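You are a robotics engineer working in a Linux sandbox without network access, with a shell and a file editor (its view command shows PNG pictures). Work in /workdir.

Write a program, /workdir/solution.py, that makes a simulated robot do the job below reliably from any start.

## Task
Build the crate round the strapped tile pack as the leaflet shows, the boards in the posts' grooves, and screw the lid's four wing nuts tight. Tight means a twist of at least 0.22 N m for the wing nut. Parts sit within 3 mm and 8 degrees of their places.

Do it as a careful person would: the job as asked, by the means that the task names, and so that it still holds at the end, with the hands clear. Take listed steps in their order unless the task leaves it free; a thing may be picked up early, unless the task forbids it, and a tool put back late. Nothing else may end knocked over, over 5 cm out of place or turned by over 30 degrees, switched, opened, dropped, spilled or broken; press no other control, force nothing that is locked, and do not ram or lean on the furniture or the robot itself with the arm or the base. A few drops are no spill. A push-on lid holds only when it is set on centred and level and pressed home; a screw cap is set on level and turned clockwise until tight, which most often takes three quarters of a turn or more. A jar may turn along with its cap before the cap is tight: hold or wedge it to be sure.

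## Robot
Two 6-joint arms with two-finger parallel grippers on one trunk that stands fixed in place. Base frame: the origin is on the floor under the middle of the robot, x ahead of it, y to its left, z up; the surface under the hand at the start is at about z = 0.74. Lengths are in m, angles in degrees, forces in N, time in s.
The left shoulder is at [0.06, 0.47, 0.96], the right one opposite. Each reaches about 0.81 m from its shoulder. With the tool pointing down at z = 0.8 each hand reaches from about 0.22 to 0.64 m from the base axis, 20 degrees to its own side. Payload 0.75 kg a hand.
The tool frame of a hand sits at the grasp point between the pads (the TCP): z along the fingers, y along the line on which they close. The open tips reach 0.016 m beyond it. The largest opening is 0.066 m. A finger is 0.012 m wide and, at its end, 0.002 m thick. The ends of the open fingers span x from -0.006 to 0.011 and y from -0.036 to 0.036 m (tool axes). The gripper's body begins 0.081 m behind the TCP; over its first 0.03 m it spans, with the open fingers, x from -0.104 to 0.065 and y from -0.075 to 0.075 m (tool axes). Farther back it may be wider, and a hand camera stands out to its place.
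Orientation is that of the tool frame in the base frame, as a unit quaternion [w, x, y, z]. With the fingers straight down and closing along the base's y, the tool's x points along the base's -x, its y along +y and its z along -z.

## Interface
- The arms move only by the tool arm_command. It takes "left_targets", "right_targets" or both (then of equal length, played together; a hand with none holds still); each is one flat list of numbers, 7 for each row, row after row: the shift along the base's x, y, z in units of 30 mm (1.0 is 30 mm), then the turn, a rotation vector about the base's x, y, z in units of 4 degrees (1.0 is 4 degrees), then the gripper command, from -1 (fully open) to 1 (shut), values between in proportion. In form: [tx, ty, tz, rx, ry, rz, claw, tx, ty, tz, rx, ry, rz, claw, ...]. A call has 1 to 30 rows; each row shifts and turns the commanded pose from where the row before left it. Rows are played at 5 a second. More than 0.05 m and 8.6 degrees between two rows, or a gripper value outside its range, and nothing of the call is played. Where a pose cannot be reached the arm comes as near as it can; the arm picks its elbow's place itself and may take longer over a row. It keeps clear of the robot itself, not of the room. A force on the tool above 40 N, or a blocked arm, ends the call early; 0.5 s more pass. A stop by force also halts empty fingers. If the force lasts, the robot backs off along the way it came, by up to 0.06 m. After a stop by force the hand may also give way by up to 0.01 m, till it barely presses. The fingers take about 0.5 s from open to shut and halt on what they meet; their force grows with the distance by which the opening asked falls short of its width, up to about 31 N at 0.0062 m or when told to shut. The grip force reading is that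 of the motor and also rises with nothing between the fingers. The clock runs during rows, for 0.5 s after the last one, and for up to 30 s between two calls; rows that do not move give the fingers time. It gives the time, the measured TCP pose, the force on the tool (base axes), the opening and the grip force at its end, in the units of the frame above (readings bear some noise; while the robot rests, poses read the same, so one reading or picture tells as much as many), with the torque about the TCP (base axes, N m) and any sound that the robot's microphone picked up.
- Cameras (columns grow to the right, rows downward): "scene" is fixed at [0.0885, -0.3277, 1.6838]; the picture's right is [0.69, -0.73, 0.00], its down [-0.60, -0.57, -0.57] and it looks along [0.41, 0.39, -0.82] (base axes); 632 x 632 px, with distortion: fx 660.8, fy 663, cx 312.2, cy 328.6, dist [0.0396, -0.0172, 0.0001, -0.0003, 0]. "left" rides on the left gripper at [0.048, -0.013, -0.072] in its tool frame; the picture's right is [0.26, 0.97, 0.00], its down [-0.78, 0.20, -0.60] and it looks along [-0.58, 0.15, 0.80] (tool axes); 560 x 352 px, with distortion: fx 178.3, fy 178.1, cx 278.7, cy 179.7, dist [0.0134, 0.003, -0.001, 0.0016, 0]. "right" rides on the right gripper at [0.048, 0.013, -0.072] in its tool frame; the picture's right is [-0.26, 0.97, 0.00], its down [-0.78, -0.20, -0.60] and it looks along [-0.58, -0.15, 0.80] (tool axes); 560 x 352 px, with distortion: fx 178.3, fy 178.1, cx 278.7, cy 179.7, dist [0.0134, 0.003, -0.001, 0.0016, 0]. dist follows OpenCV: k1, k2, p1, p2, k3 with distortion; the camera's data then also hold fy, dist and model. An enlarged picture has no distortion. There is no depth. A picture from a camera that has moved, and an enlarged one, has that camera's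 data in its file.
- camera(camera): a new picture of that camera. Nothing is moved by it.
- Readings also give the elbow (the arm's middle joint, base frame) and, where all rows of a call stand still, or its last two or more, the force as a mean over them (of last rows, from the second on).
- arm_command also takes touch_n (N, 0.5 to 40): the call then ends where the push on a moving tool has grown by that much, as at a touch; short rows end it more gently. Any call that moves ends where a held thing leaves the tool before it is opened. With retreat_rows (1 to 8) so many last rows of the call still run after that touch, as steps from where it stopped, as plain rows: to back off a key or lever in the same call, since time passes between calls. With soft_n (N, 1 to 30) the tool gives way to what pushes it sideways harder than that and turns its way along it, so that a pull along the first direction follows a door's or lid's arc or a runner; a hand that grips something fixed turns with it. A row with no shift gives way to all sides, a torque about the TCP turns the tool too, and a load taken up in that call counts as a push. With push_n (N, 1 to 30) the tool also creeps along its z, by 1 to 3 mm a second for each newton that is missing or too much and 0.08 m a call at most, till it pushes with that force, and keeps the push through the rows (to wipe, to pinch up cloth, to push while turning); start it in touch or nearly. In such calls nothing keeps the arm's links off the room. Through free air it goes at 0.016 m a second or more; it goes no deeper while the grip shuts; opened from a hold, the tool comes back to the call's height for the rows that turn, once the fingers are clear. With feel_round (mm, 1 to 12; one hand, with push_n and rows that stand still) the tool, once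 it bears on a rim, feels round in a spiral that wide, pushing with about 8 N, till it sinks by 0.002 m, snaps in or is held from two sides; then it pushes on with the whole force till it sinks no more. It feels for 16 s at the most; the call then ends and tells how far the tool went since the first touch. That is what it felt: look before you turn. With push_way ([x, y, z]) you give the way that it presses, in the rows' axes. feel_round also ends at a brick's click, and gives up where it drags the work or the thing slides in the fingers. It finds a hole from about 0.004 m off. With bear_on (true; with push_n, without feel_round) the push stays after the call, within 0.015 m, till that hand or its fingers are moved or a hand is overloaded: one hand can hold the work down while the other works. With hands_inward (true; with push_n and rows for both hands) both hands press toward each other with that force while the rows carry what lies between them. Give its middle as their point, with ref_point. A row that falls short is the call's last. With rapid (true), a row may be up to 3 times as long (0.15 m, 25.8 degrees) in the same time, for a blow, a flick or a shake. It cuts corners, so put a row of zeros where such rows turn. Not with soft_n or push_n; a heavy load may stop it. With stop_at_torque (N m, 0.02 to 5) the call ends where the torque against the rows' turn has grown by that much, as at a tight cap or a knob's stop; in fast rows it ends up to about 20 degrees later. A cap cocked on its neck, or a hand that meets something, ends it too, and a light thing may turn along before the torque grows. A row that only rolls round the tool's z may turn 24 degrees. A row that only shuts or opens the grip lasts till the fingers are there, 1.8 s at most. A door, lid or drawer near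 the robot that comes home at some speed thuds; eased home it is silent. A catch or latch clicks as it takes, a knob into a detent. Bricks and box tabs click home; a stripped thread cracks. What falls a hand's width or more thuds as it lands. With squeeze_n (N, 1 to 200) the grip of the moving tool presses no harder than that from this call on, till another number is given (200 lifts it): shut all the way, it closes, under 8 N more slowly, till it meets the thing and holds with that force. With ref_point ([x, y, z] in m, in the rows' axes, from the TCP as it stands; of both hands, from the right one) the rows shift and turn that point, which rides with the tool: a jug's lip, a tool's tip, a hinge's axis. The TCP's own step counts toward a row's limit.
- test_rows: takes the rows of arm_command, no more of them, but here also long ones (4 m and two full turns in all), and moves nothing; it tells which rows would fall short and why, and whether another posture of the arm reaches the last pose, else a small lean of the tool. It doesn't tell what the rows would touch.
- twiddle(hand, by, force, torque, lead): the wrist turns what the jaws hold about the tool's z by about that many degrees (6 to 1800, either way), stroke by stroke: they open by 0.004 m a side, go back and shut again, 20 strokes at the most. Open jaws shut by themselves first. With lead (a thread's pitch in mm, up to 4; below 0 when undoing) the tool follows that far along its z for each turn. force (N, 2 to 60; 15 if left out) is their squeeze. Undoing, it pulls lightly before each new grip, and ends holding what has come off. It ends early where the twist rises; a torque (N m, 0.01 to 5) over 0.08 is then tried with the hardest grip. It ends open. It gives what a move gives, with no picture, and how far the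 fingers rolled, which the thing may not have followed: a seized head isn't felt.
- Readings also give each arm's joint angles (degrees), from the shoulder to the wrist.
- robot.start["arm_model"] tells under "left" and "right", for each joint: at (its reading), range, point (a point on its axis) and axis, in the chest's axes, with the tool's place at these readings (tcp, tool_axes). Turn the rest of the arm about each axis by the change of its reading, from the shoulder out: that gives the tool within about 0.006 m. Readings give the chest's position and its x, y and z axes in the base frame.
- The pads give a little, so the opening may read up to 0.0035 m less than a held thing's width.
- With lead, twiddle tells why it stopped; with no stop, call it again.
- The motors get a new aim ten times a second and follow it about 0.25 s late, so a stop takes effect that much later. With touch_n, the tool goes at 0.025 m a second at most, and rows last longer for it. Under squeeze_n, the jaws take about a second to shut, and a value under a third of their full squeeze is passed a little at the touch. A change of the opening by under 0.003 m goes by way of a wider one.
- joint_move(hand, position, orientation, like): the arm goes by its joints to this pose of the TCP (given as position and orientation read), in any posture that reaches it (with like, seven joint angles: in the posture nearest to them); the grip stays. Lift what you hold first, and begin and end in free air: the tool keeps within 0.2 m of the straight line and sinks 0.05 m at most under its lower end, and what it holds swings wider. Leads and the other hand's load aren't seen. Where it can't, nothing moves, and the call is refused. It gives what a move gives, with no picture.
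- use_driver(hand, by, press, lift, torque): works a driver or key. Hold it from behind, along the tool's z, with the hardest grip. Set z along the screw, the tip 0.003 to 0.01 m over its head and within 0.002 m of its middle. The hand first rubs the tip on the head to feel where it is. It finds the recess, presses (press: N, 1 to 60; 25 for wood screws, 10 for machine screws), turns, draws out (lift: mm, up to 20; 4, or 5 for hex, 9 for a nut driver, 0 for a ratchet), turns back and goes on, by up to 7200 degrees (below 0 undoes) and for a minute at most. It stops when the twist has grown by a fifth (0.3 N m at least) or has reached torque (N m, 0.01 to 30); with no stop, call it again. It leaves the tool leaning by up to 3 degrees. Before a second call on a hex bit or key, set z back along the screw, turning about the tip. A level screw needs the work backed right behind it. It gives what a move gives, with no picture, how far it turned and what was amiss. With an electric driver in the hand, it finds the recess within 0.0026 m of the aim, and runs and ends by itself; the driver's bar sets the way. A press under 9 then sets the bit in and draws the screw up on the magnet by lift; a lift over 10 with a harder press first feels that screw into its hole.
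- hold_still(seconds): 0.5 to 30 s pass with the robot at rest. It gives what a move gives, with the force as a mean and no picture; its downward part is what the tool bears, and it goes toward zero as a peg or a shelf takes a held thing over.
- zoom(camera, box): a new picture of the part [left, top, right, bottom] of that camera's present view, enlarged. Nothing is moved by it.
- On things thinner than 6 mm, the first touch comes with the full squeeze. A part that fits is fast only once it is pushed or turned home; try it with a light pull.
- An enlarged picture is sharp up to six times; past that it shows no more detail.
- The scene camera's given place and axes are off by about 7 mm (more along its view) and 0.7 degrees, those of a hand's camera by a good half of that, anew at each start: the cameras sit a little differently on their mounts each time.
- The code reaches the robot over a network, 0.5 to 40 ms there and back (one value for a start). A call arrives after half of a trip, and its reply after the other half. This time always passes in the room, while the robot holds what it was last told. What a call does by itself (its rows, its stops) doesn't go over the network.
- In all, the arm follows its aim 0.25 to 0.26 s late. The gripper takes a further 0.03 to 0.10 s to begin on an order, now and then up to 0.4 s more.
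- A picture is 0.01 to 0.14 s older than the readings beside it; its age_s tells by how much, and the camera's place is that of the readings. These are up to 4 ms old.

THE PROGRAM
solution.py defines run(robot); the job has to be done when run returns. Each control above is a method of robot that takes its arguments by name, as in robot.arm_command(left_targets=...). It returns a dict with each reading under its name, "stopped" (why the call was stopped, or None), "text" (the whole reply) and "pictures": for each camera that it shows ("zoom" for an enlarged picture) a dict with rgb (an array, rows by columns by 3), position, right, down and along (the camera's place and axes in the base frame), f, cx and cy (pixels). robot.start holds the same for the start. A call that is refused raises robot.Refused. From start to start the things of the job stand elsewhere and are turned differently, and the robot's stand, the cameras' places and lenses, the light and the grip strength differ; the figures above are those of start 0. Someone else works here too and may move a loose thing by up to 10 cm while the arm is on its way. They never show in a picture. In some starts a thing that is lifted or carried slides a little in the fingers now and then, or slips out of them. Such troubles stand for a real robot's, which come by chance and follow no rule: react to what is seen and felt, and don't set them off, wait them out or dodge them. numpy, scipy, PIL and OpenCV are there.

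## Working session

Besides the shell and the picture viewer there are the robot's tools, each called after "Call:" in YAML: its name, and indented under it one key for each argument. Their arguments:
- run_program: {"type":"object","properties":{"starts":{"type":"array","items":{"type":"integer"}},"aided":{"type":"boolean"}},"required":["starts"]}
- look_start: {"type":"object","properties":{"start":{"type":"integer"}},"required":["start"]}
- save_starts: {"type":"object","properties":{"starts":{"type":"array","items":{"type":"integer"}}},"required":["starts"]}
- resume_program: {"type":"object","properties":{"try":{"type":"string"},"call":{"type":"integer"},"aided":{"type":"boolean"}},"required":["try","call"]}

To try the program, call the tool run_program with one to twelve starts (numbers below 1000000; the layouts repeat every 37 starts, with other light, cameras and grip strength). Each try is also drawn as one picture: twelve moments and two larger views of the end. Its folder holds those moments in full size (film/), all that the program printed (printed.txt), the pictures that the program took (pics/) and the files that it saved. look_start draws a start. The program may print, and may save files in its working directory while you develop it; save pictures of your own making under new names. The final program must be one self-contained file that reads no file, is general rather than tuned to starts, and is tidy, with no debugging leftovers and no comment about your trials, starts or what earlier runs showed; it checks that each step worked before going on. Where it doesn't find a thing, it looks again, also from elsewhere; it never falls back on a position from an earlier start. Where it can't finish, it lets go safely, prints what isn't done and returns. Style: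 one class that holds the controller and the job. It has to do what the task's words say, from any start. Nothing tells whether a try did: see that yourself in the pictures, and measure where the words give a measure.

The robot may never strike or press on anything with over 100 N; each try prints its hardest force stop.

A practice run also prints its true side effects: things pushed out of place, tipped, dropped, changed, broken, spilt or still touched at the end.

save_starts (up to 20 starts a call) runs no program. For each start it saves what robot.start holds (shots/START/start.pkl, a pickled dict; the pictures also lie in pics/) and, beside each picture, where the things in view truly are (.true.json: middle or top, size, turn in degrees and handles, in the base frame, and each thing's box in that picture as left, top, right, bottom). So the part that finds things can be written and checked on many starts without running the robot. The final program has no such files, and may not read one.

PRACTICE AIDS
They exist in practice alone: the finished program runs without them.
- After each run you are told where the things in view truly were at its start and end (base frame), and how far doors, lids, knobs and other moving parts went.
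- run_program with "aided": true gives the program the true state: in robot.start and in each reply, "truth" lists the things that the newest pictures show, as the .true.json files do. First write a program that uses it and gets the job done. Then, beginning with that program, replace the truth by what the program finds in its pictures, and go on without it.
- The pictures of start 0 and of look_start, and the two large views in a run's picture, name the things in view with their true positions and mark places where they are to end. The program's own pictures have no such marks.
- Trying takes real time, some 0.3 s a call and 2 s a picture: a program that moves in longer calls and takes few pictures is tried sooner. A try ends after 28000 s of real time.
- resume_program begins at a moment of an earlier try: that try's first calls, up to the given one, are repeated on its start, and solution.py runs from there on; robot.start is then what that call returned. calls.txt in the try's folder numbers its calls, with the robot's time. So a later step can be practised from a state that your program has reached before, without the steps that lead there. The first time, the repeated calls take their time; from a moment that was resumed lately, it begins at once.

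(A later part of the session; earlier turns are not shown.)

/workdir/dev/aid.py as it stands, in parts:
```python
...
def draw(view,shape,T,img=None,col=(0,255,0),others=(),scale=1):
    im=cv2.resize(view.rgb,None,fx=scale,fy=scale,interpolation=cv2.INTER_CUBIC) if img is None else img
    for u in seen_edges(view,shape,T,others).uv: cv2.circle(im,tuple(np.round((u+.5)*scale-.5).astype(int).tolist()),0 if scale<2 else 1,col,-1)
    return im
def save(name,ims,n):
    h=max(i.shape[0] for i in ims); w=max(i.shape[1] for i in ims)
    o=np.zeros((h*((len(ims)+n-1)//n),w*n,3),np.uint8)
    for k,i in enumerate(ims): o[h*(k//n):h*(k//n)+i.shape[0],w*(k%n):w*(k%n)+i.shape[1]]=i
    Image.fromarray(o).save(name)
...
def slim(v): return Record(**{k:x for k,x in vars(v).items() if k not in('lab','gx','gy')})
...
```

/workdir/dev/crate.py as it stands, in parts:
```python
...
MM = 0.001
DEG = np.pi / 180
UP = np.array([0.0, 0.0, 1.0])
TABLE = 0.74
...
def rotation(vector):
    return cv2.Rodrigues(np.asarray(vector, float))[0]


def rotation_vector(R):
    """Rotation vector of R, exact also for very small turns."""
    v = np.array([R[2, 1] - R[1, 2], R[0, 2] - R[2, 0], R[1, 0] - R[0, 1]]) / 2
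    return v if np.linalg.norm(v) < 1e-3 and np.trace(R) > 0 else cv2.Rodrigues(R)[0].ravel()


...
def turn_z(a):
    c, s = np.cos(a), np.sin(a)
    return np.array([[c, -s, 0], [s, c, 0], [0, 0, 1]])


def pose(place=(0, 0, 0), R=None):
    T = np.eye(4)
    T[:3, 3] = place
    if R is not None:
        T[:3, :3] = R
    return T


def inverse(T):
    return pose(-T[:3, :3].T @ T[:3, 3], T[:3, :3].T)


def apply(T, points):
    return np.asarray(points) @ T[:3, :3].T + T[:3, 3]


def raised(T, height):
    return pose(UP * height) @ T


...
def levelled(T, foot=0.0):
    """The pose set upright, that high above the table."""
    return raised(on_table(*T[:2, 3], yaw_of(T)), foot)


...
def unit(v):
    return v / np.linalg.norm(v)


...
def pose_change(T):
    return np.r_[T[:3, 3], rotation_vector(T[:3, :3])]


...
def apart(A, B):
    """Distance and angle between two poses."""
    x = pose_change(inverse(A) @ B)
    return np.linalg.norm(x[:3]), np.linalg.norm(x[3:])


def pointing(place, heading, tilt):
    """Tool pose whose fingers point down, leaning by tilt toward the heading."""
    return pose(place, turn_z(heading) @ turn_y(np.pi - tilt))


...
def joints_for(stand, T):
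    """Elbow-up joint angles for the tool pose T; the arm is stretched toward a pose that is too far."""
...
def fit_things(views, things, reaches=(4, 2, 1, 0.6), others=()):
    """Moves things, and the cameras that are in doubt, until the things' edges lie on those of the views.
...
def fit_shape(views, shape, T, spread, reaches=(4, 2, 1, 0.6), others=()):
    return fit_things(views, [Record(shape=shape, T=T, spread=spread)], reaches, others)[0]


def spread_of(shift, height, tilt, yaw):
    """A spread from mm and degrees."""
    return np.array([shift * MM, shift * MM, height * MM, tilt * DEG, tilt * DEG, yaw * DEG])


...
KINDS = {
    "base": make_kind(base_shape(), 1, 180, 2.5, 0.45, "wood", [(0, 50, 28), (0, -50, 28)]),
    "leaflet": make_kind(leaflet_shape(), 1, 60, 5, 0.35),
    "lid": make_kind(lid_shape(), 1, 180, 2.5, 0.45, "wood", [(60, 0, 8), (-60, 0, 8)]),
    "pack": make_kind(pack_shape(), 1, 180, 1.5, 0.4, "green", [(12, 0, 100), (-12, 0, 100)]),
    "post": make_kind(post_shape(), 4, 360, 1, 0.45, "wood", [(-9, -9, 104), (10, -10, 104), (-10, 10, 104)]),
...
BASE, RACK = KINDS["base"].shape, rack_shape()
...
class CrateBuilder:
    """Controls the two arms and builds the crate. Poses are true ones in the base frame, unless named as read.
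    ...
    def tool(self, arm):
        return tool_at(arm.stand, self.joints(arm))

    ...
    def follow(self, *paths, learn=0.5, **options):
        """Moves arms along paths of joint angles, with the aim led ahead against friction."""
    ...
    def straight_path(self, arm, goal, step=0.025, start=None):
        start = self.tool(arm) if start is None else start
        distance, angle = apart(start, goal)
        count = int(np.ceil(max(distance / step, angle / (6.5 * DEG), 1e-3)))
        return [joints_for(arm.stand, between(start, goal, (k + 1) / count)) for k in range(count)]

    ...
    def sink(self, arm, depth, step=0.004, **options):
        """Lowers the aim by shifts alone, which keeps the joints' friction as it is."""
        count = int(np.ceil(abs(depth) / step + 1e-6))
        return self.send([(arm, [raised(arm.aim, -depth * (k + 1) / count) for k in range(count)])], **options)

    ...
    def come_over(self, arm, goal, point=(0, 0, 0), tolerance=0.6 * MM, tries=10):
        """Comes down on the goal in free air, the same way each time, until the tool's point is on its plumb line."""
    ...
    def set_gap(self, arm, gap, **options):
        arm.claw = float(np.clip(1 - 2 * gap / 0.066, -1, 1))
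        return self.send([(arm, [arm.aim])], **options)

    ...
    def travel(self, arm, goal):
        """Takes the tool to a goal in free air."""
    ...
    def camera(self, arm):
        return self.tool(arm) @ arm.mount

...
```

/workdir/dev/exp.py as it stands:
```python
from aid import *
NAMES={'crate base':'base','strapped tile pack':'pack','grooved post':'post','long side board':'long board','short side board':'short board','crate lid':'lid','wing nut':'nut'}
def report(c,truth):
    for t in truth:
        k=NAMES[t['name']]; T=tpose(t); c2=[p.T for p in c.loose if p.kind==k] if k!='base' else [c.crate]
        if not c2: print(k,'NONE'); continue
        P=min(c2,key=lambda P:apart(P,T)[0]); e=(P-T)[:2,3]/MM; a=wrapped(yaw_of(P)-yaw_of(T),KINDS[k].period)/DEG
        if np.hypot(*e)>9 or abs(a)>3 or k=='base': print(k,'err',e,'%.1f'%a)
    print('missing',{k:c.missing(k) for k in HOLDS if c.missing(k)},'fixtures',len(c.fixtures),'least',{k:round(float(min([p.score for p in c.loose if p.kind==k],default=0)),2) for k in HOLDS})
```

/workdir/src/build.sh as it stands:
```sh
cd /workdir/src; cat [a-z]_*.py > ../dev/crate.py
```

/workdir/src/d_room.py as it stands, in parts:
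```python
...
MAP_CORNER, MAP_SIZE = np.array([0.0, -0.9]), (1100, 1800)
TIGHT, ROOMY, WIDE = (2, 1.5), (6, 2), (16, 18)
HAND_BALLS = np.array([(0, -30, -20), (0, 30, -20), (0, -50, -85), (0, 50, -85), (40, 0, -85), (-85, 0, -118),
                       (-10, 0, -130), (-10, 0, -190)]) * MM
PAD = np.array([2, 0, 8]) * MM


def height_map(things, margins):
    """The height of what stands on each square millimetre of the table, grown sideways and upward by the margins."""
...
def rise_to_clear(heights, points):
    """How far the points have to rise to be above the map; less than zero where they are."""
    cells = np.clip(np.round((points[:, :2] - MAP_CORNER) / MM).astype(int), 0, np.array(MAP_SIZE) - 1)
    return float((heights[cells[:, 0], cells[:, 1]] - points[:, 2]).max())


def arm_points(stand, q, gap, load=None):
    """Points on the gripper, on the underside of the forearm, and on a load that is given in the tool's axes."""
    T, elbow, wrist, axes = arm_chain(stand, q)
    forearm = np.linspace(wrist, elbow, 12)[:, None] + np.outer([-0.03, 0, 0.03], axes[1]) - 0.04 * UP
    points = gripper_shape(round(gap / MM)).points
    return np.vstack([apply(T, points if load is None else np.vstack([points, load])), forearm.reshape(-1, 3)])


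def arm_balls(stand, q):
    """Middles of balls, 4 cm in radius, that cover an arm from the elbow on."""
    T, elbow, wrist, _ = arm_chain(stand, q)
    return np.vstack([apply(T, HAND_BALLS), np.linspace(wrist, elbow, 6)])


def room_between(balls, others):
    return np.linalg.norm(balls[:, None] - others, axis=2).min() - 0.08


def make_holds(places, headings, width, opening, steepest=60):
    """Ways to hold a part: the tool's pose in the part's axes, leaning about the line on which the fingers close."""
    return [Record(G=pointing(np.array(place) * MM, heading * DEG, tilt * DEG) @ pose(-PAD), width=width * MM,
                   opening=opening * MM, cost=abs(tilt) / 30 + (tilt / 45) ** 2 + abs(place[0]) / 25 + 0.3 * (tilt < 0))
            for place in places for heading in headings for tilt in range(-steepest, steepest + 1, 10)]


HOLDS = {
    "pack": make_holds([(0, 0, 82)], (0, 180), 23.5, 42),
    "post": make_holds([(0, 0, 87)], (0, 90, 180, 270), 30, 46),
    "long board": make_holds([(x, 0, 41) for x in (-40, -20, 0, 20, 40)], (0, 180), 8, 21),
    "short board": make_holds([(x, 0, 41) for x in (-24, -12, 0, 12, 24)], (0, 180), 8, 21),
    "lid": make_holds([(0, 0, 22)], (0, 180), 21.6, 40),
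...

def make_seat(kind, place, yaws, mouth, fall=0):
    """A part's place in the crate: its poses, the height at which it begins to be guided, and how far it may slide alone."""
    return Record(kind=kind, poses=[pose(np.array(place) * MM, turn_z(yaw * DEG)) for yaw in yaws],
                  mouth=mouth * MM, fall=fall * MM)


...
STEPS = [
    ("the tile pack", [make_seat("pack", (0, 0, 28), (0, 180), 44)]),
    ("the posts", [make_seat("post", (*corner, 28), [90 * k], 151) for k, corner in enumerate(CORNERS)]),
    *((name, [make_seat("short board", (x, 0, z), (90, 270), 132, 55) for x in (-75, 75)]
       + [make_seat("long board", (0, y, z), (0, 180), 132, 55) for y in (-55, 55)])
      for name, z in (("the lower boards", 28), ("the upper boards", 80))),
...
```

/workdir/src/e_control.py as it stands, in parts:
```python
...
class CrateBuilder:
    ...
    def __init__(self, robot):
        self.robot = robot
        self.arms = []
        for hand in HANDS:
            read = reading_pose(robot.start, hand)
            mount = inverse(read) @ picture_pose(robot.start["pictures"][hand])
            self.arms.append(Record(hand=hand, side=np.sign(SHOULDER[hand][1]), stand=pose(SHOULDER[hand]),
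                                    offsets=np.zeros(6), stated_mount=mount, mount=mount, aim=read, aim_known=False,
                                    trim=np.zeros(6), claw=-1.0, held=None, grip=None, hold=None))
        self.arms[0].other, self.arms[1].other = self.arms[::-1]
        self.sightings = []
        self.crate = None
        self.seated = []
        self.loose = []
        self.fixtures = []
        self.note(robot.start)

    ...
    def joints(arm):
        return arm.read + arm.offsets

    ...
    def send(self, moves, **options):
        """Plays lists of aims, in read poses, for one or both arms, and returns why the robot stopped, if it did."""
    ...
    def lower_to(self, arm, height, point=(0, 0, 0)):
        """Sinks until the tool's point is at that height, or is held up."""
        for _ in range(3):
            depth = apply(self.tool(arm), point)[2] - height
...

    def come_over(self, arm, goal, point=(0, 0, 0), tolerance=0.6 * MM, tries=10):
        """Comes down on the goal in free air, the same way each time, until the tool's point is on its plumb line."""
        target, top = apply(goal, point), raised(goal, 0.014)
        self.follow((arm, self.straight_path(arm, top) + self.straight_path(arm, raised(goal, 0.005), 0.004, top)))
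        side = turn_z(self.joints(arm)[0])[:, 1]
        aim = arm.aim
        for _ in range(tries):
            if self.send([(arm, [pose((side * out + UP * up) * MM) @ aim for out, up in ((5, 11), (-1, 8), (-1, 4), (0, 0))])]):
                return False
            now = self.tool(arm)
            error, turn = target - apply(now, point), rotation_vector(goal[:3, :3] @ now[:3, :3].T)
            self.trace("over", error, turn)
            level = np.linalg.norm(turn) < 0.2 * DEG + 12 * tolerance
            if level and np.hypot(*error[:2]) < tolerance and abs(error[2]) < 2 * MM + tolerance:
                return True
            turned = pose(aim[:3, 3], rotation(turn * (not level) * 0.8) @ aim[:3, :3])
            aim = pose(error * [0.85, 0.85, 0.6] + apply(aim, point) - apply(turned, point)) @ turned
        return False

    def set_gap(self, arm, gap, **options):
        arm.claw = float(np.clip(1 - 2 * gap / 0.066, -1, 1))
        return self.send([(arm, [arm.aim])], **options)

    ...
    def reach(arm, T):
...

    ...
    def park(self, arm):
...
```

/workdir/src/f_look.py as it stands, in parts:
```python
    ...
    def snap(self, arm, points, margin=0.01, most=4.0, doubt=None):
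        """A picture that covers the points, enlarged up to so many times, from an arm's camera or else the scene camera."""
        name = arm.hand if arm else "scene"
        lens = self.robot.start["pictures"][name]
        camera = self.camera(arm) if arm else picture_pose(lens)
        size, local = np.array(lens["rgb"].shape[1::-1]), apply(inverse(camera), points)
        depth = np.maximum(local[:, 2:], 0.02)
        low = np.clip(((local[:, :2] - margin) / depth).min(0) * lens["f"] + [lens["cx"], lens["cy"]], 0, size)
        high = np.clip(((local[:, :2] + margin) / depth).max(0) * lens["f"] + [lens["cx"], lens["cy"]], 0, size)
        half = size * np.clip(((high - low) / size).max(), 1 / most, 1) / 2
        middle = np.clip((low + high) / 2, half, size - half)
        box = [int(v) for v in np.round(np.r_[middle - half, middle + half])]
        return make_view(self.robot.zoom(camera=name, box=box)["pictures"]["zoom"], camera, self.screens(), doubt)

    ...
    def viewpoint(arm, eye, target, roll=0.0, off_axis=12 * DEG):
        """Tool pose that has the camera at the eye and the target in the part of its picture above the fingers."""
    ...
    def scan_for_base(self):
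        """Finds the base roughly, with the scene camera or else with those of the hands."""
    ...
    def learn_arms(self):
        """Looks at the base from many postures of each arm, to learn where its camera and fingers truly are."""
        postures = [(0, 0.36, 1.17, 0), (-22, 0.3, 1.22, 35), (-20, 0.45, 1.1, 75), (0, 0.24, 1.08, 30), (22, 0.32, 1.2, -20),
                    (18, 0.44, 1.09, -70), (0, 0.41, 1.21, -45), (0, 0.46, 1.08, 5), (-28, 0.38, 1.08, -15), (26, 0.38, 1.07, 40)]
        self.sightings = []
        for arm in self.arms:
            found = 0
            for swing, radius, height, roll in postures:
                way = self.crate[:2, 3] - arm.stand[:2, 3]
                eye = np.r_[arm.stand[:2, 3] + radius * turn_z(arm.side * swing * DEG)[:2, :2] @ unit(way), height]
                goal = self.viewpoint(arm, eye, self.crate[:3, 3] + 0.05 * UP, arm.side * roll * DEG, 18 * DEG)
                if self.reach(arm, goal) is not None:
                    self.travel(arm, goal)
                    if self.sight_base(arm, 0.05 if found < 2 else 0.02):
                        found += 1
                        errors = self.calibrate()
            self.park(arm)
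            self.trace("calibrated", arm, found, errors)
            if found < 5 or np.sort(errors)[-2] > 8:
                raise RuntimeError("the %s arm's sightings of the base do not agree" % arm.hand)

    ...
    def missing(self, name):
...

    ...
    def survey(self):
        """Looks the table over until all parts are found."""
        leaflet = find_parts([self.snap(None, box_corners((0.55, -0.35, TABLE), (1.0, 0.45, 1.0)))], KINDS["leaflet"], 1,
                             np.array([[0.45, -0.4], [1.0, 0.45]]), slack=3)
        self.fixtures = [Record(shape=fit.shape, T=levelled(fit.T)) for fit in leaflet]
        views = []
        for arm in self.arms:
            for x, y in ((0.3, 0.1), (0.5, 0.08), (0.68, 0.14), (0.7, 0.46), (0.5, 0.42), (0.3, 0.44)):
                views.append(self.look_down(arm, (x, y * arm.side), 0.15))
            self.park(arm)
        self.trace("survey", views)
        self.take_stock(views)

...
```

```bash
cd /workdir; cat > dev/devc.py <<'E'
from exp import *
import os,sys
class Counting:
    def __init__(s,robot,n=0): s._r=robot; s.n=n; s.start=robot.start; s.Refused=robot.Refused; s.time=robot.start['time']; s.last=robot.start
    def __getattr__(s,k):
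        f=getattr(s._r,k)
        def g(*a,**kw):
            s.n+=1; r=f(*a,**kw); s.time=r.get('time',s.time); s.last=r; return r
        return g
def dump(c):
    os.makedirs('ck',exist_ok=True)
    pickle.dump({k:v for k,v in vars(c).items() if k not in('robot','log')},open('ck/%d.pkl'%c.robot.n,'wb'))
def load(cls,robot,path):
    c=cls.__new__(cls); vars(c).update(pickle.load(open(path,'rb'))); c.robot=Counting(robot,int(os.path.basename(path)[:-4])); return c
E
cat > solution.py <<'E'
import sys; sys.path.insert(0,'/workdir/dev')
from devc import *
def run(robot):
    d=pickle.load(open('/workdir/runs/015_start25/data.pkl','rb'))
    c=CrateBuilder.__new__(CrateBuilder); c.robot=robot; c.arms=d['arms']; c.crate=d['base']; c.loose=d['loose']; c.fixtures=d['fixtures']; c.seated=[]
    print(list(robot.start)); print(robot.start.get('pictures',{}).keys())
    L,R=c.arms
    rods=apply(c.crate,[(x*MM,y*MM,0.1) for x,y in CORNERS]); print(rods)
    p=min(rods,key=lambda p:np.hypot(*(p-L.stand[:3,3])[:2]))
    g=pointing(p,-20*DEG,0)@pose(-PAD)
    c.set_gap(L,0.03)
    c.travel(L,raised(g,0.09)); c.come_over(L,raised(g,0.07),tolerance=1.5*MM); c.follow((L,c.straight_path(L,g,0.01)),learn=0)
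    print('at',(c.tool(L)-g)[:3,3]/MM)
    c.set_gap(L,0); print('gap',L.gap)
    robot.camera(camera='scene'); robot.camera(camera='left')
    goal=pose([-0.12,0.0,0])@c.tool(L)
    print(c.follow((L,c.straight_path(L,goal,0.008)),learn=0)); print('at',(c.tool(L)-goal)[:3,3]/MM,'gap',L.gap)
    r=robot.camera(camera='scene'); print(r['text'][:600])
    goal=pose(R=np.eye(3))@c.tool(L); goal[:3,:3]=turn_z(40*DEG)@goal[:3,:3]
    print(c.follow((L,c.straight_path(L,goal,0.008)),learn=0)); print('at',(c.tool(L)-goal)[:3,3]/MM,'gap',L.gap)
    c.set_gap(L,0.03); c.sink(L,-0.1,0.02); robot.camera(camera='scene')
E
tail -1 runs/015_start25/calls.txt
```

```text
74 113.1 s arm_command
```

Call:
resume_program:
  try: "015_start25"
  call: 74

```text
start 25: the program ran to its end; ended at 133 s after 15 calls; force stops 0; side effects: none; picture: runs/016_start25/film.png
truly, at the start (base frame, m): crate base middle [0.496, 0.108, 0.815], turned -174.0 degrees; strapped tile pack middle [0.448, 0.48, 0.79], turned 8.0 degrees; grooved post middle [0.366, 0.257, 0.792], turned -32.0 degrees; grooved post middle [0.695, 0.184, 0.792], turned 20.0 degrees; grooved post middle [0.648, 0.46, 0.792], turned 174.0 degrees; grooved post middle [0.682, 0.555, 0.792], turned 115.0 degrees; long side board middle [0.465, 0.284, 0.774], turned -78.0 degrees; long side board middle [0.504, 0.292, 0.774], turned -78.0 degrees; long side board middle [0.543, 0.301, 0.774], turned -78.0 degrees; long side board middle [0.582, 0.309, 0.774], turned -78.0 degrees; short side board middle [0.467, -0.256, 0.774], turned -8.0 degrees; short side board middle [0.473, -0.216, 0.774], turned -8.0 degrees; short side board middle [0.478, -0.176, 0.774], turned -8.0 degrees;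 short side board middle [0.484, -0.137, 0.774], turned -8.0 degrees; crate lid middle [0.634, -0.161, 0.756], turned 82.0 degrees; wing nut middle [0.355, -0.032, 0.75], turned -59.0 degrees
truly, at the end (base frame, m): crate base middle [0.377, 0.109, 0.815], turned -169.0 degrees; strapped tile pack middle [0.448, 0.48, 0.79], turned 8.0 degrees; grooved post middle [0.366, 0.257, 0.792], turned -32.0 degrees; grooved post middle [0.695, 0.184, 0.792], turned 20.0 degrees; grooved post middle [0.648, 0.46, 0.792], turned 174.0 degrees; grooved post middle [0.682, 0.555, 0.792], turned 115.0 degrees; long side board middle [0.465, 0.284, 0.774], turned -78.0 degrees; long side board middle [0.504, 0.292, 0.774], turned -78.0 degrees; long side board middle [0.543, 0.301, 0.774], turned -78.0 degrees; long side board middle [0.582, 0.309, 0.774], turned -78.0 degrees; short side board middle [0.467, -0.256, 0.774], turned -8.0 degrees; short side board middle [0.473, -0.216, 0.774], turned -8.0 degrees; short side board middle [0.478, -0.176, 0.774], turned -8.0 degrees; short side board middle [0.484, -0.137, 0.774], turned -8.0 degrees; crate lid middle [0.634, -0.161, 0.756], turned 82.0 degrees; wing nut middle [0.355, -0.032, 0.75], turned -59.0 degrees
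['stopped', 'text', 'time', 'left_position', 'left_orientation', 'left_contact_force', 'left_ft_torque', 'left_finger_gap', 'left_grip_force', 'left_joint angles', 'left_elbow', 'right_position', 'right_orientation', 'right_contact_force', 'right_ft_torque', 'right_finger_gap', 'right_grip_force', 'right_joint angles', 'right_elbow', "right joints allow a turn about the tool's z of", 'chest position', 'chest axes', 'pictures', 'arm_model']
dict_keys([])
[[0.43 0.05 0.84]
 [0.58 0.07 0.84]
 [0.56 0.18 0.84]
 [0.41 0.16 0.84]]
at [-0.92 -3.38  0.88]
gap 0.0073
None
at [ 1.1  -0.66 -0.36] gap 0.0073
taken
None
at [-1.53 -0.95  0.13] gap 0.0074
```

```bash
cd /workdir/src; python - <<'E'
import re
s=open('e_control.py').read()
old=s[s.index("    def come_over("):s.index("    def set_gap(")]
new='''    def come_over(self, arm, goal, points=((0, 0, 0),), tolerance=0.6 * MM, tries=10):
        """Comes down on the goal in free air, the same way each time, until the tool's points are on their plumb lines."""
        middle, top = np.mean(points, axis=0), raised(goal, 0.014)
        self.follow((arm, self.straight_path(arm, top) + self.straight_path(arm, raised(goal, 0.005), 0.004, top)))
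        side = turn_z(self.joints(arm)[0])[:, 1]
        aim = arm.aim
        for attempt in range(tries):
            if self.send([(arm, [pose((side * out + UP * up) * MM) @ aim for out, up in ((5, 11), (-1, 8), (-1, 4), (0, 0))])]):
                return False
            now = self.tool(arm)
            errors, turn = apply(goal, points) - apply(now, points), rotation_vector(goal[:3, :3] @ now[:3, :3].T)
            error, allowed = errors.mean(0), tolerance * (1 + attempt / tries)
            self.trace("over", errors, turn)
            level = np.linalg.norm(turn) < 0.4 * DEG + 12 * allowed and np.abs(errors - error)[:, :2].max() < allowed / 2
            if level and np.hypot(*errors.T[:2]).max() < allowed and abs(error[2]) < 1.2 * MM + allowed:
                return True
            turned = pose(aim[:3, 3], rotation(turn * (not level) * 0.8) @ aim[:3, :3])
            aim = pose(error * [0.85, 0.85, 0.6] + apply(aim, middle) - apply(turned, middle)) @ turned
        return False

'''
s=s.replace(old,new)
s=s.replace("        self.sightings = []\n        self.crate = None","        self.lenses = robot.start[\"pictures\"]\n        self.sightings = []\n        self.crate = None")
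open('e_control.py','w').write(s)
s=open('f_look.py').read()
s=s.replace('lens = self.robot.start["pictures"][name]','lens = self.lenses[name]')
s=s.replace("((0.3, 0.1), (0.5, 0.08), (0.68, 0.14), (0.7, 0.46), (0.5, 0.42), (0.3, 0.44))","((0.3, 0.06), (0.5, 0.06), (0.68, 0.18), (0.58, 0.28), (0.41, 0.25), (0.3, 0.44), (0.5, 0.5), (0.7, 0.46))")
open('f_look.py','w').write(s)
s=open('d_room.py').read()
s=s.replace("TIGHT, ROOMY, WIDE = (2, 1.5), (6, 2), (16, 18)","TIGHT, ROOMY, WIDE = (2, 1.5), (4, 2), (16, 18)")
s=s.replace("(0, 180), 8, 21)","(0, 180), 8, 24)")
open('d_room.py','w').write(s)
E
cat > g_handle.py <<'E'

    # ------------------------------------------------------------ choosing how to hold a part

    def effort(self, arm, hold, T, above, gap, heights, fall=0.0):
        """How awkward it is to have a part in that hold at T and so far above, and how far short of T the hand has to stop."""
        q = self.reach(arm, T @ hold.G)
        top = None if q is None else self.reach(arm, raised(T @ hold.G, above))
        if top is None or np.abs(top - q).max() > 50 * DEG:
            return np.inf, 0.0
        short = max(0.0, rise_to_clear(heights, arm_points(arm.stand, q, gap)))
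        stretch = max(0.0, 55 * DEG - min(q[2], top[2])) / (15 * DEG)
        return np.inf if short > fall else hold.cost + short / 0.02 + stretch + (q[3] / (70 * DEG)) ** 2, short

    def ways_to_take(self, kind, T, heights, holds=None):
        """The arms and holds in which a part at T can be taken up or set down, the easiest first."""
        holds = holds or itertools.product(self.arms, HOLDS[kind])
        ways = [Record(arm=arm, hold=hold, cost=self.effort(arm, hold, T, 0.045, hold.opening, heights)[0]) for arm, hold in holds]
        return sorted((way for way in ways if way.cost < np.inf), key=lambda way: way.cost)

    def ways_to_seat(self, seats):
        """The arms and holds in which a part can be brought into one of the seats, the easiest first."""
        heights, ways = height_map(self.things(), TIGHT), []
        for seat, arm in itertools.product(seats, self.arms):
            for S, hold in itertools.product(seat.poses, HOLDS[seat.kind]):
                if seat.kind != "nut" or hold.tilt == 0:
                    cost, short = self.effort(arm, hold, self.crate @ S, seat.mouth - S[2, 3] + 0.02, hold.width + RELEASE,
                                              heights, seat.fall)
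                    ways.append(Record(arm=arm, hold=hold, seat=seat, S=S, cost=cost, short=short))
        return sorted((way for way in ways if way.cost < np.inf), key=lambda way: way.cost)

    def direct_plan(self, parts, puts):
        """The part and the way to seat it that are easiest together, or None."""
        heights, plans = height_map(self.things(), ROOMY), []
        for part in parts:
            costs = {(way.arm.hand, id(way.hold)): way.cost for way in self.ways_to_take(part.kind, part.T, heights)}
            plans += [(put.cost + costs.get((put.arm.hand, id(put.hold)), np.inf), part, put) for put in puts]
        best = min(plans, key=lambda plan: plan[0], default=[np.inf])
        return best[1:] if best[0] < np.inf else None

    # ------------------------------------------------------------ taking up and setting down

    def refit(self, arm, part):
        """Corrects a loose part's pose from the hand's picture; tells whether it is still about there."""
        kind, others = KINDS[part.kind], self.things(part)
        view = self.snap(arm, apply(part.T, part.shape.corners), 0.015, 3)
        fit = fit_shape([view], part.shape, part.T, spread_of(4, 1, 0.5, 4), (5, 2.5, 1.2, 0.6), others)
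        self.trace("refit", view, part, fit, others)
        if fit.score < 0.8 * kind.least or fit.count < 0.1 * len(part.shape.points):
            return False
        part.T = levelled(fit.T, fit.T[2, 3] - TABLE)
        return True

    def pick(self, arm, part, hold):
        """Takes a loose part up."""
        depth = part.shape.high[2] - apply(hold.G, PAD)[2] + 0.017
        arm.claw = 1 - 2 * hold.opening / 0.066
        self.travel(arm, raised(part.T @ hold.G, 0.045))
        for _ in range(3):
            if not self.refit(arm, part):
                raise RuntimeError("the %s is not where it was" % part.kind)
            miss = apply(inverse(raised(part.T @ hold.G, depth)) @ self.tool(arm), PAD) - PAD
            if np.linalg.norm(miss) < 3 * MM:
                break
            self.come_over(arm, raised(part.T @ hold.G, depth), [PAD], 1.2 * MM)
        self.lower_to(arm, apply(part.T @ hold.G, PAD)[2], PAD)
        self.trace("grasp", apply(inverse(part.T @ hold.G) @ self.tool(arm), PAD) - PAD)
        grip = inverse(self.tool(arm)) @ part.T
        self.set_gap(arm, 0)
        self.trace("shut", arm.gap)
        if abs(arm.gap - hold.width + MM) > 3 * MM:
            self.set_gap(arm, hold.opening)
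            raise RuntimeError("the fingers did not close on the %s" % part.kind)
        arm.held, arm.hold, arm.grip = part, hold, centred(grip, hold)
        self.follow((arm, self.straight_path(arm, raised(self.tool(arm), 0.03), 0.006)), learn=0)
        self.rise(arm)
        self.check_grip(arm)

    def check_grip(self, arm):
        """Makes sure that the hand still has its part, and finds how it sits in the fingers."""
        part, T = arm.held, self.tool(arm) @ arm.grip
        if abs(arm.gap - arm.hold.width + MM) > 3.5 * MM:
            raise RuntimeError("the %s has slipped out of the fingers" % part.kind)
        view = self.snap(arm, apply(T, part.shape.corners), 0.008, 3)
        fit = fit_shape([view], part.shape, T, spread_of(2, 2, 2, 2), (4, 2, 1, 0.5))
        self.trace("grip", view, arm, fit)
        if fit.score > 0.3:
            arm.grip = inverse(self.tool(arm)) @ fit.T

    def let_go(self, arm, gap):
        self.set_gap(arm, gap)
        arm.held = None

    # ------------------------------------------------------------ bringing a part into its seat

    def watch(self, arm, target, goals):
        """Puts an arm's camera where it sees the target from the side, clear of the other arm at its goals."""
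        heights = height_map(self.things(), WIDE)
        busy = np.vstack([arm_balls(arm.other.stand, joints_for(arm.other.stand, goal)) for goal in goals])
        home = unit((arm.stand[:3, 3] - target) * [1, 1, 0])
        for distance, rise, swing in itertools.product((0.27, 0.33, 0.4), (25, 35, 45), (0, 20, -20, 40, -40)):
            way = turn_z(swing * DEG * arm.side) @ home * np.cos(rise * DEG) + UP * np.sin(rise * DEG)
            goal = self.viewpoint(arm, target + distance * way, target, off_axis=20 * DEG)
            q = self.reach(arm, goal)
            if (q is not None and room_between(arm_balls(arm.stand, q), busy) > 0.04
                    and rise_to_clear(heights, arm_points(arm.stand, q, arm.gap)) < -0.01):
                if apart(self.tool(arm), goal)[0] > 0.025:
                    self.travel(arm, goal)
                return
        raise RuntimeError("the %s arm finds no place to watch from" % arm.hand)

    def measure(self, arm, part, T, S, mouth):
        """Fits the base and a part at about T to both hands' pictures. Returns the part's fit and the pose of its seat S.

        A board's seat is taken from the grooves of the two posts beside it.
        """
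        posts = [other for other in self.seated if other.kind == "post" and "board" in part.kind
                 and np.hypot(*(other.seat - S)[:2, 3]) < 0.08]
        opening = apply(self.crate @ raised(S, mouth - S[2, 3]), part.shape.corners * [1, 1, 0])
        whole, own = apply(self.crate, BASE.corners), apply(T, part.shape.corners)
        views = [self.snap(arm, np.vstack([own, opening]), 0.012, 3), self.snap(arm, whole, 0.0, 3),
                 self.snap(arm.other, whole, 0.01, 6, CAMERA_DOUBT), self.snap(arm.other, np.vstack([own, opening]), 0.012, 6, CAMERA_DOUBT)]
        things = [Record(shape=BASE, T=self.crate, spread=spread_of(3, 1, 0.3, 2)), Record(shape=part.shape, T=T, spread=spread_of(2, 2, 2, 2))]
        things += [Record(shape=post.shape, T=self.crate @ post.seat, spread=spread_of(2, 1, 0.5, 2)) for post in posts]
        others = [Record(shape=other.shape, T=self.crate @ other.seat) for other in self.seated if not any(other is post for post in posts)]
        others += self.fixtures + [other for other in self.loose if other is not part]
        base, fit, *sides = fit_things(views, things, (4, 2, 1, 0.6, 0.4), others)
        self.trace("measure", [base, fit, *sides], things, others)
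        if base.score < 0.35:
            raise RuntimeError("the crate is not where it was")
        self.crate, goal = base.T, base.T @ S
        if sides:
            along = goal[:3, 0]
            first, second = sorted(sides, key=lambda side: side.T[:3, 3] @ along)
            ends = [apply(side.T, np.r_[0.011 * np.round(side.T[:3, :2].T @ along * way), 0.104]) for side, way in ((first, 1), (second, -1))]
            x, y, _ = (inverse(goal) @ pose(ends[1]))[:3, 3] - apply(inverse(goal), ends[0])
            goal = goal @ pose(apply(inverse(goal), np.mean(ends, axis=0)) * [1, 1, 0], turn_z(np.arctan2(y, x)))
        return fit, goal

    def seat_part(self, put):
        """Brings the held part over its seat, lets it down into it and lets go."""
        arm, part, S, mouth = put.arm, put.arm.held, put.S, put.seat.mouth
        entry = mouth - S[2, 3]
        goals = [raised(self.crate @ S @ inverse(arm.grip), height) for height in (entry + 0.015, put.short)]
        self.watch(arm.other, apply(self.crate, [*S[:2, 3], mouth]), goals)
        self.travel(arm, goals[0])
        feet = FEET[part.kind]
        for attempt in range(10):
            fit, goal = self.measure(arm, part, self.tool(arm) @ arm.grip, S, mouth)
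            arm.grip = inverse(self.tool(arm)) @ fit.T
            errors = apply(inverse(raised(goal, entry)) @ fit.T, feet)
            self.trace("align", errors)
            if errors[:, 2].max() < -3 * MM:
                break
            if 0.5 * MM < errors[:, 2].min() < 7 * MM and np.hypot(*errors.T[:2]).max() < 0.7 * MM:
                self.sink(arm, errors[:, 2].max() + 0.007, 0.002)
            else:
                self.come_over(arm, raised(goal, entry + 0.003) @ inverse(arm.grip), apply(arm.grip, feet), 0.4 * MM)
        else:
            raise RuntimeError("the %s does not go in" % part.kind)
        return goal

    def finish_seat(self, put, goal):
        arm, part, S = put.arm, put.arm.held, put.S
        end = raised(goal, put.short) @ inverse(arm.grip)
        while (self.tool(arm) - end)[2, 3] > 0.022:
            now = self.tool(arm)
            step = min(0.03, (now - end)[2, 3] - 0.012)
            drift = (end - now)[:3, 3] * [1, 1, 0]
            self.send([(arm, [pose((drift * 0.7 - UP * step) * share) @ arm.aim for share in np.linspace(0, 1, 6)[1:]])])
            self.trace("down", (self.tool(arm) - end)[:3, 3])
            if (now - self.tool(arm))[2, 3] < step / 3:
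                break
        self.lower_to(arm, end[2, 3] - MM)
        self.trace("down", (self.tool(arm) - end)[:3, 3])
        self.let_go(arm, arm.hold.width + RELEASE)
        self.follow((arm, self.straight_path(arm, raised(self.tool(arm), put.seat.mouth - S[2, 3] if "board" in part.kind else 0.04), 0.008)), learn=0)
        fit, goal = self.measure(arm, part, goal, S, put.seat.mouth)
        self.trace("seated", fit, goal)
        part.seat = S
        self.loose = [other for other in self.loose if other is not part]
        self.seated.append(part)
E
python - <<'E'
s=open('d_room.py').read()
s=s.replace("PAD = np.array([2, 0, 8]) * MM\n","PAD = np.array([2, 0, 8]) * MM\nRELEASE = 7 * MM\nCAMERA_DOUBT = spread_of(2, 2, 0.4, 0.4)\n")
s=s.replace("opening=opening * MM, cost=","opening=opening * MM, tilt=tilt, cost=")
s=s.replace('''def make_seat(''','''FEET = {name: np.array(points) * MM for name, points in {
    "pack": [(-49, 0, 0), (49, 0, 0)], "post": [(0, 0, 0)], "long board": [(-64, 0, 0), (64, 0, 0)],
    "short board": [(-44, 0, 0), (44, 0, 0)], "lid": [(-75, -55, 0), (75, -55, 0), (75, 55, 0), (-75, 55, 0)], "nut": [(0, 0, 0)]}.items()}


def centred(grip, hold):
    """A part's pose in the tool's axes, once the closing fingers have squared it up between them."""
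    normal = grip[:3, :3] @ hold.G[:3, 1]
    squared = pose(PAD) @ pose(R=rotation(np.cross(normal, [0, 1, 0]))) @ pose(-PAD) @ grip
    return pose([0, -apply(squared, hold.G[:3, 3])[1], 0]) @ squared


def make_seat(''')
open('d_room.py','w').write(s)
E
cd /workdir; cat >> dev/devc.py <<'E'
def f1(x): return np.array2string(np.asarray(x,float),precision=1,suppress_small=True,separator=' ').replace('\n','')
def pc(A,B):
    x=pose_change(inverse(A)@B); return f1(x[:3]/MM)+f1(x[3:]/DEG)
class Dev(CrateBuilder):
    pics=True
    def say(c,*a): print('%d %.0fs'%(c.robot.n,c.robot.time),*a,flush=True)
    def shot(c,tag,ims,n=2):
        if c.pics:
            os.makedirs('dbg',exist_ok=True); save('dbg/%04d_%s.jpg'%(c.robot.n,tag),ims,n)
    def trace(c,tag,*a):
        if tag=='calibrated': c.say(a[0].hand,a[1],'err max %.1f'%a[2].max())
        elif tag=='survey': pickle.dump([slim(v) for v in a[0] if v],open('survey%d.pkl'%c.robot.n,'wb'))
        elif tag=='over': c.say('  over',f1(a[0]/MM),f1(a[1]/DEG))
        elif tag=='refit':
            v,part,fit,others=a; c.say('refit',part.kind,pc(part.T,fit.T),'%.2f/%d'%(fit.score,fit.count)); c.shot(tag,[draw(v,fit.shape,fit.T,others=others)],1)
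        elif tag=='grip':
            v,arm,fit=a; c.say('grip',pc(c.tool(arm)@arm.grip,fit.T),'%.2f/%d'%(fit.score,fit.count)); c.shot(tag,[draw(v,fit.shape,fit.T)],1)
        elif tag=='measure':
            fits,things,others=a
            c.say('measure',' | '.join(pc(t.T,f.T)+' %.2f/%d'%(f.score,f.count) for f,t in zip(fits,things)),'cam',pc(c.camera(c.arms[0]) if apart(c.camera(c.arms[0]),fits[0].views[-1].camera)[0]<0.05 else c.camera(c.arms[1]),fits[0].views[-1].camera))
            ims=[]
            if c.pics:
                for v in fits[0].views:
                    im=v.rgb.copy()
                    for k,f in enumerate(fits): draw(v,f.shape,f.T,im,[(0,255,255),(0,255,0),(255,0,255),(255,0,255)][min(k,3)],others=[*others,*fits[:k],*fits[k+1:]])
                    ims.append(im)
            c.shot(tag,ims)
        elif tag=='seated': c.say('seated',pc(a[1],a[0].T),'%.2f'%a[0].score)
        elif tag in('align','grasp','shut','down'): c.say(tag,f1(np.asarray(a[0])/MM))
        elif tag=='sight': pass
        else: c.say(tag,*a)
def begin(robot,cls=Dev):
    if robot.start['time']>0: return load(cls,robot,open('/workdir/dev/resume.txt').read().strip())
    return cls(Counting(robot))
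E
cat > solution.py <<'E'
import sys; sys.path.insert(0,'/workdir/dev')
from devc import *
def run(robot):
    c=begin(robot)
    if c.crate is None:
        for arm in c.arms: c.park(arm)
        c.scan_for_base(); c.learn_arms(); c.survey()
        print('missing',{k:c.missing(k) for k in HOLDS if c.missing(k)},'least',{k:round(float(min([p.score for p in c.loose if p.kind==k],default=0)),2) for k in HOLDS})
        dump(c)
    for name,seats in STEPS[:2]:
        while True:
            free=[s for s in seats if not any(p.kind==s.kind and np.allclose(p.seat[:3,3],s.poses[0][:3,3]) for p in c.seated)]
            if not free: break
            free=[s for s in free if s.kind==free[0].kind]
            plan=c.direct_plan([p for p in c.loose if p.kind==free[0].kind],c.ways_to_seat(free))
            if not plan: print('no plan',name); break
            part,put=plan; c.say('PLAN',part.kind,put.arm.hand,put.hold.tilt,f1(put.S[:3,3]/MM),'%.1f short %.0f'%(put.cost,put.short/MM))
            c.pick(put.arm,part,put.hold); goal=c.seat_part(put); c.finish_seat(put,goal); dump(c)
E
sh src/build.sh; python -c "import solution"
```

```text
(no output)
```

Call:
run_program:
  starts: [10]

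```text
start 10: the program crashed; ended at 296 s after 215 calls; force stops 0; side effects: cr pack is still touched; picture: runs/017_start10/film.png
truly, at the start (base frame, m): crate base middle [0.288, -0.018, 0.815], turned 84.0 degrees; strapped tile pack middle [0.513, 0.381, 0.79], turned 6.0 degrees; grooved post middle [0.309, 0.151, 0.792], turned -102.0 degrees; grooved post middle [0.337, 0.266, 0.792], turned -144.0 degrees; grooved post middle [0.558, 0.097, 0.792], turned -120.0 degrees; grooved post middle [0.255, 0.135, 0.792], turned 94.0 degrees; long side board middle [0.424, 0.242, 0.774], turned -70.0 degrees; long side board middle [0.462, 0.256, 0.774], turned -70.0 degrees; long side board middle [0.499, 0.269, 0.774], turned -70.0 degrees; long side board middle [0.537, 0.282, 0.774], turned -70.0 degrees; short side board middle [0.361, -0.321, 0.774], turned 12.0 degrees; short side board middle [0.352, -0.282, 0.774], turned 12.0 degrees; short side board middle [0.344, -0.243, 0.774], turned 12.0 degrees; short side board middle [0.335, -0.204, 0.774], turned 12.0 degrees; crate lid middle [0.476, -0.036, 0.756], turned 92.0 degrees; wing nut middle [0.483, -0.3, 0.75], turned 30.0 degrees
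truly, at the end (base frame, m): crate base middle [0.288, -0.017, 0.815], turned 84.0 degrees; strapped tile pack middle [0.287, -0.017, 0.836], turned -96.0 degrees; grooved post middle [0.309, 0.151, 0.792], turned -102.0 degrees; grooved post middle [0.337, 0.266, 0.792], turned -144.0 degrees; grooved post middle [0.558, 0.097, 0.792], turned -120.0 degrees; grooved post middle [0.255, 0.135, 0.792], turned 94.0 degrees; long side board middle [0.424, 0.242, 0.774], turned -70.0 degrees; long side board middle [0.462, 0.256, 0.774], turned -70.0 degrees; long side board middle [0.499, 0.269, 0.774], turned -70.0 degrees; long side board middle [0.537, 0.282, 0.774], turned -70.0 degrees; short side board middle [0.361, -0.321, 0.774], turned 12.0 degrees; short side board middle [0.352, -0.282, 0.774], turned 12.0 degrees; short side board middle [0.344, -0.243, 0.774], turned 12.0 degrees; short side board middle [0.335, -0.204, 0.774], turned 12.0 degrees; crate lid middle [0.476, -0.036, 0.756], turned 92.0 degrees; wing nut middle [0.483, -0.3, 0.75], turned 30.0 degrees
 [[-0.4 -0.7 -0.4] [-0.4 -0.7 -1.1]] [ 0.4  0.1 -0. ]
182 265s   over [[-0.2 -0.2 -1.3] [-0.2 -0.2 -2. ]] [ 0.4  0.  -0. ]
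186 265s measure [0.3 0.1 0.1][ 0. -0.  0.] 0.48/2025 | [ 0. -0.  0.][-0. -0. -0.] 0.64/1014 cam [0.7 0.4 0.1][ 0.  -0.1  0.1]
186 265s align [[-49.    0.3   4.2] [ 49.    0.2   5. ]]
188 269s   over [[-1.2  1.3 -7.2] [-1.1  1.3 -7.7]] [0.3 0.3 0. ]
189 270s   over [[-0.1 -1.5  0.2] [-0.1 -1.5 -0. ]] [0.1 0.2 0. ]
190 272s   over [[-0.   0.7 -2.4] [ 0.   0.7 -2.9]] [0.3 0.3 0. ]
191 273s   over [[-0.6  1.6 -2.3] [-0.6  1.6 -3.1]] [ 0.5  0.4 -0. ]
192 274s   over [[ 1.  -0.2  2. ] [ 1.  -0.2  1.6]] [ 0.3  0.3 -0. ]
193 276s   over [[-0.6 -0.4  1. ] [-0.6 -0.4  0.5]] [ 0.3  0.3 -0. ]
194 277s   over [[-1.  -0.4 -0.1] [-1.  -0.4 -0.5]] [0.3 0.4 0. ]
195 278s   over [[ 0.3 -0.4  0.1] [ 0.3 -0.4 -0.2]] [0.2 0.3 0. ]
199 278s measure [-0.1  0.  -0. ][-0.  0. -0.] 0.49/2013 | [-0.   0.1 -0.1][0. 0. 0.] 0.66/1014 cam [0.7 0.6 0.2][ 0.  -0.1  0.1]
199 278s align [[-49.4  -0.2   2.9] [ 48.6  -0.2   3.1]]
201 282s   over [[-1.   1.4 -7.8] [-0.8  1.4 -8.2]] [0.2 0.  0.1]
202 283s   over [[-0.5  0.8 -4.2] [-0.3  0.7 -4.6]] [ 0.2 -0.   0.2]
203 284s   over [[-0.8 -1.   0.6] [-0.6 -1.1  0.4]] [ 0.1 -0.   0.1]
204 286s   over [[ 1.2 -1.4 -0.1] [ 1.4 -1.4  0.1]] [-0.1 -0.2  0.1]
205 287s   over [[-0.1  0.8 -1.8] [ 0.1  0.7 -2.1]] [ 0.2 -0.   0.1]
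206 288s   over [[-0.2 -0.1 -0.2] [-0.1 -0.1 -0.4]] [ 0.2 -0.1  0. ]
210 288s measure [-0.2 -0.2  0.1][-0.   0.   0.1] 0.48/2074 | [-0. -0. -0.][-0.  0. -0.] 0.65/1014 cam [0.3 0.6 0.2][ 0.  -0.1  0. ]
210 288s align [[-49.2   0.1   3.1] [ 48.8  -0.1   3.3]]
212 292s   over [[-0.7  0.2 -4.1] [-0.8  0.2 -4.2]] [ 0.  -0.1 -0.1]
213 293s   over [[-0.2 -1.1 -1. ] [-0.5 -1.1 -0.9]] [-0.  -0.2 -0.1]
214 294s   over [[-1.1  1.3 -2.9] [-1.4  1.3 -3.4]] [ 0.3 -0.  -0.2]
215 296s   over [[ 0.5 -0.   1.3] [ 0.2  0.   1. ]] [ 0.1 -0.1 -0.2]
Traceback (most recent call last):
  File "solution.py", line 18, in run
    c.pick(put.arm,part,put.hold); goal=c.seat_part(put); c.finish_seat(put,goal); dump(c)
                                        ~~~~~~~~~~~^^^^^
  File "/workdir/dev/crate.py", line 1263, in seat_part
    raise RuntimeError("the %s does not go in" % part.kind)
RuntimeError: the pack does not go in
```

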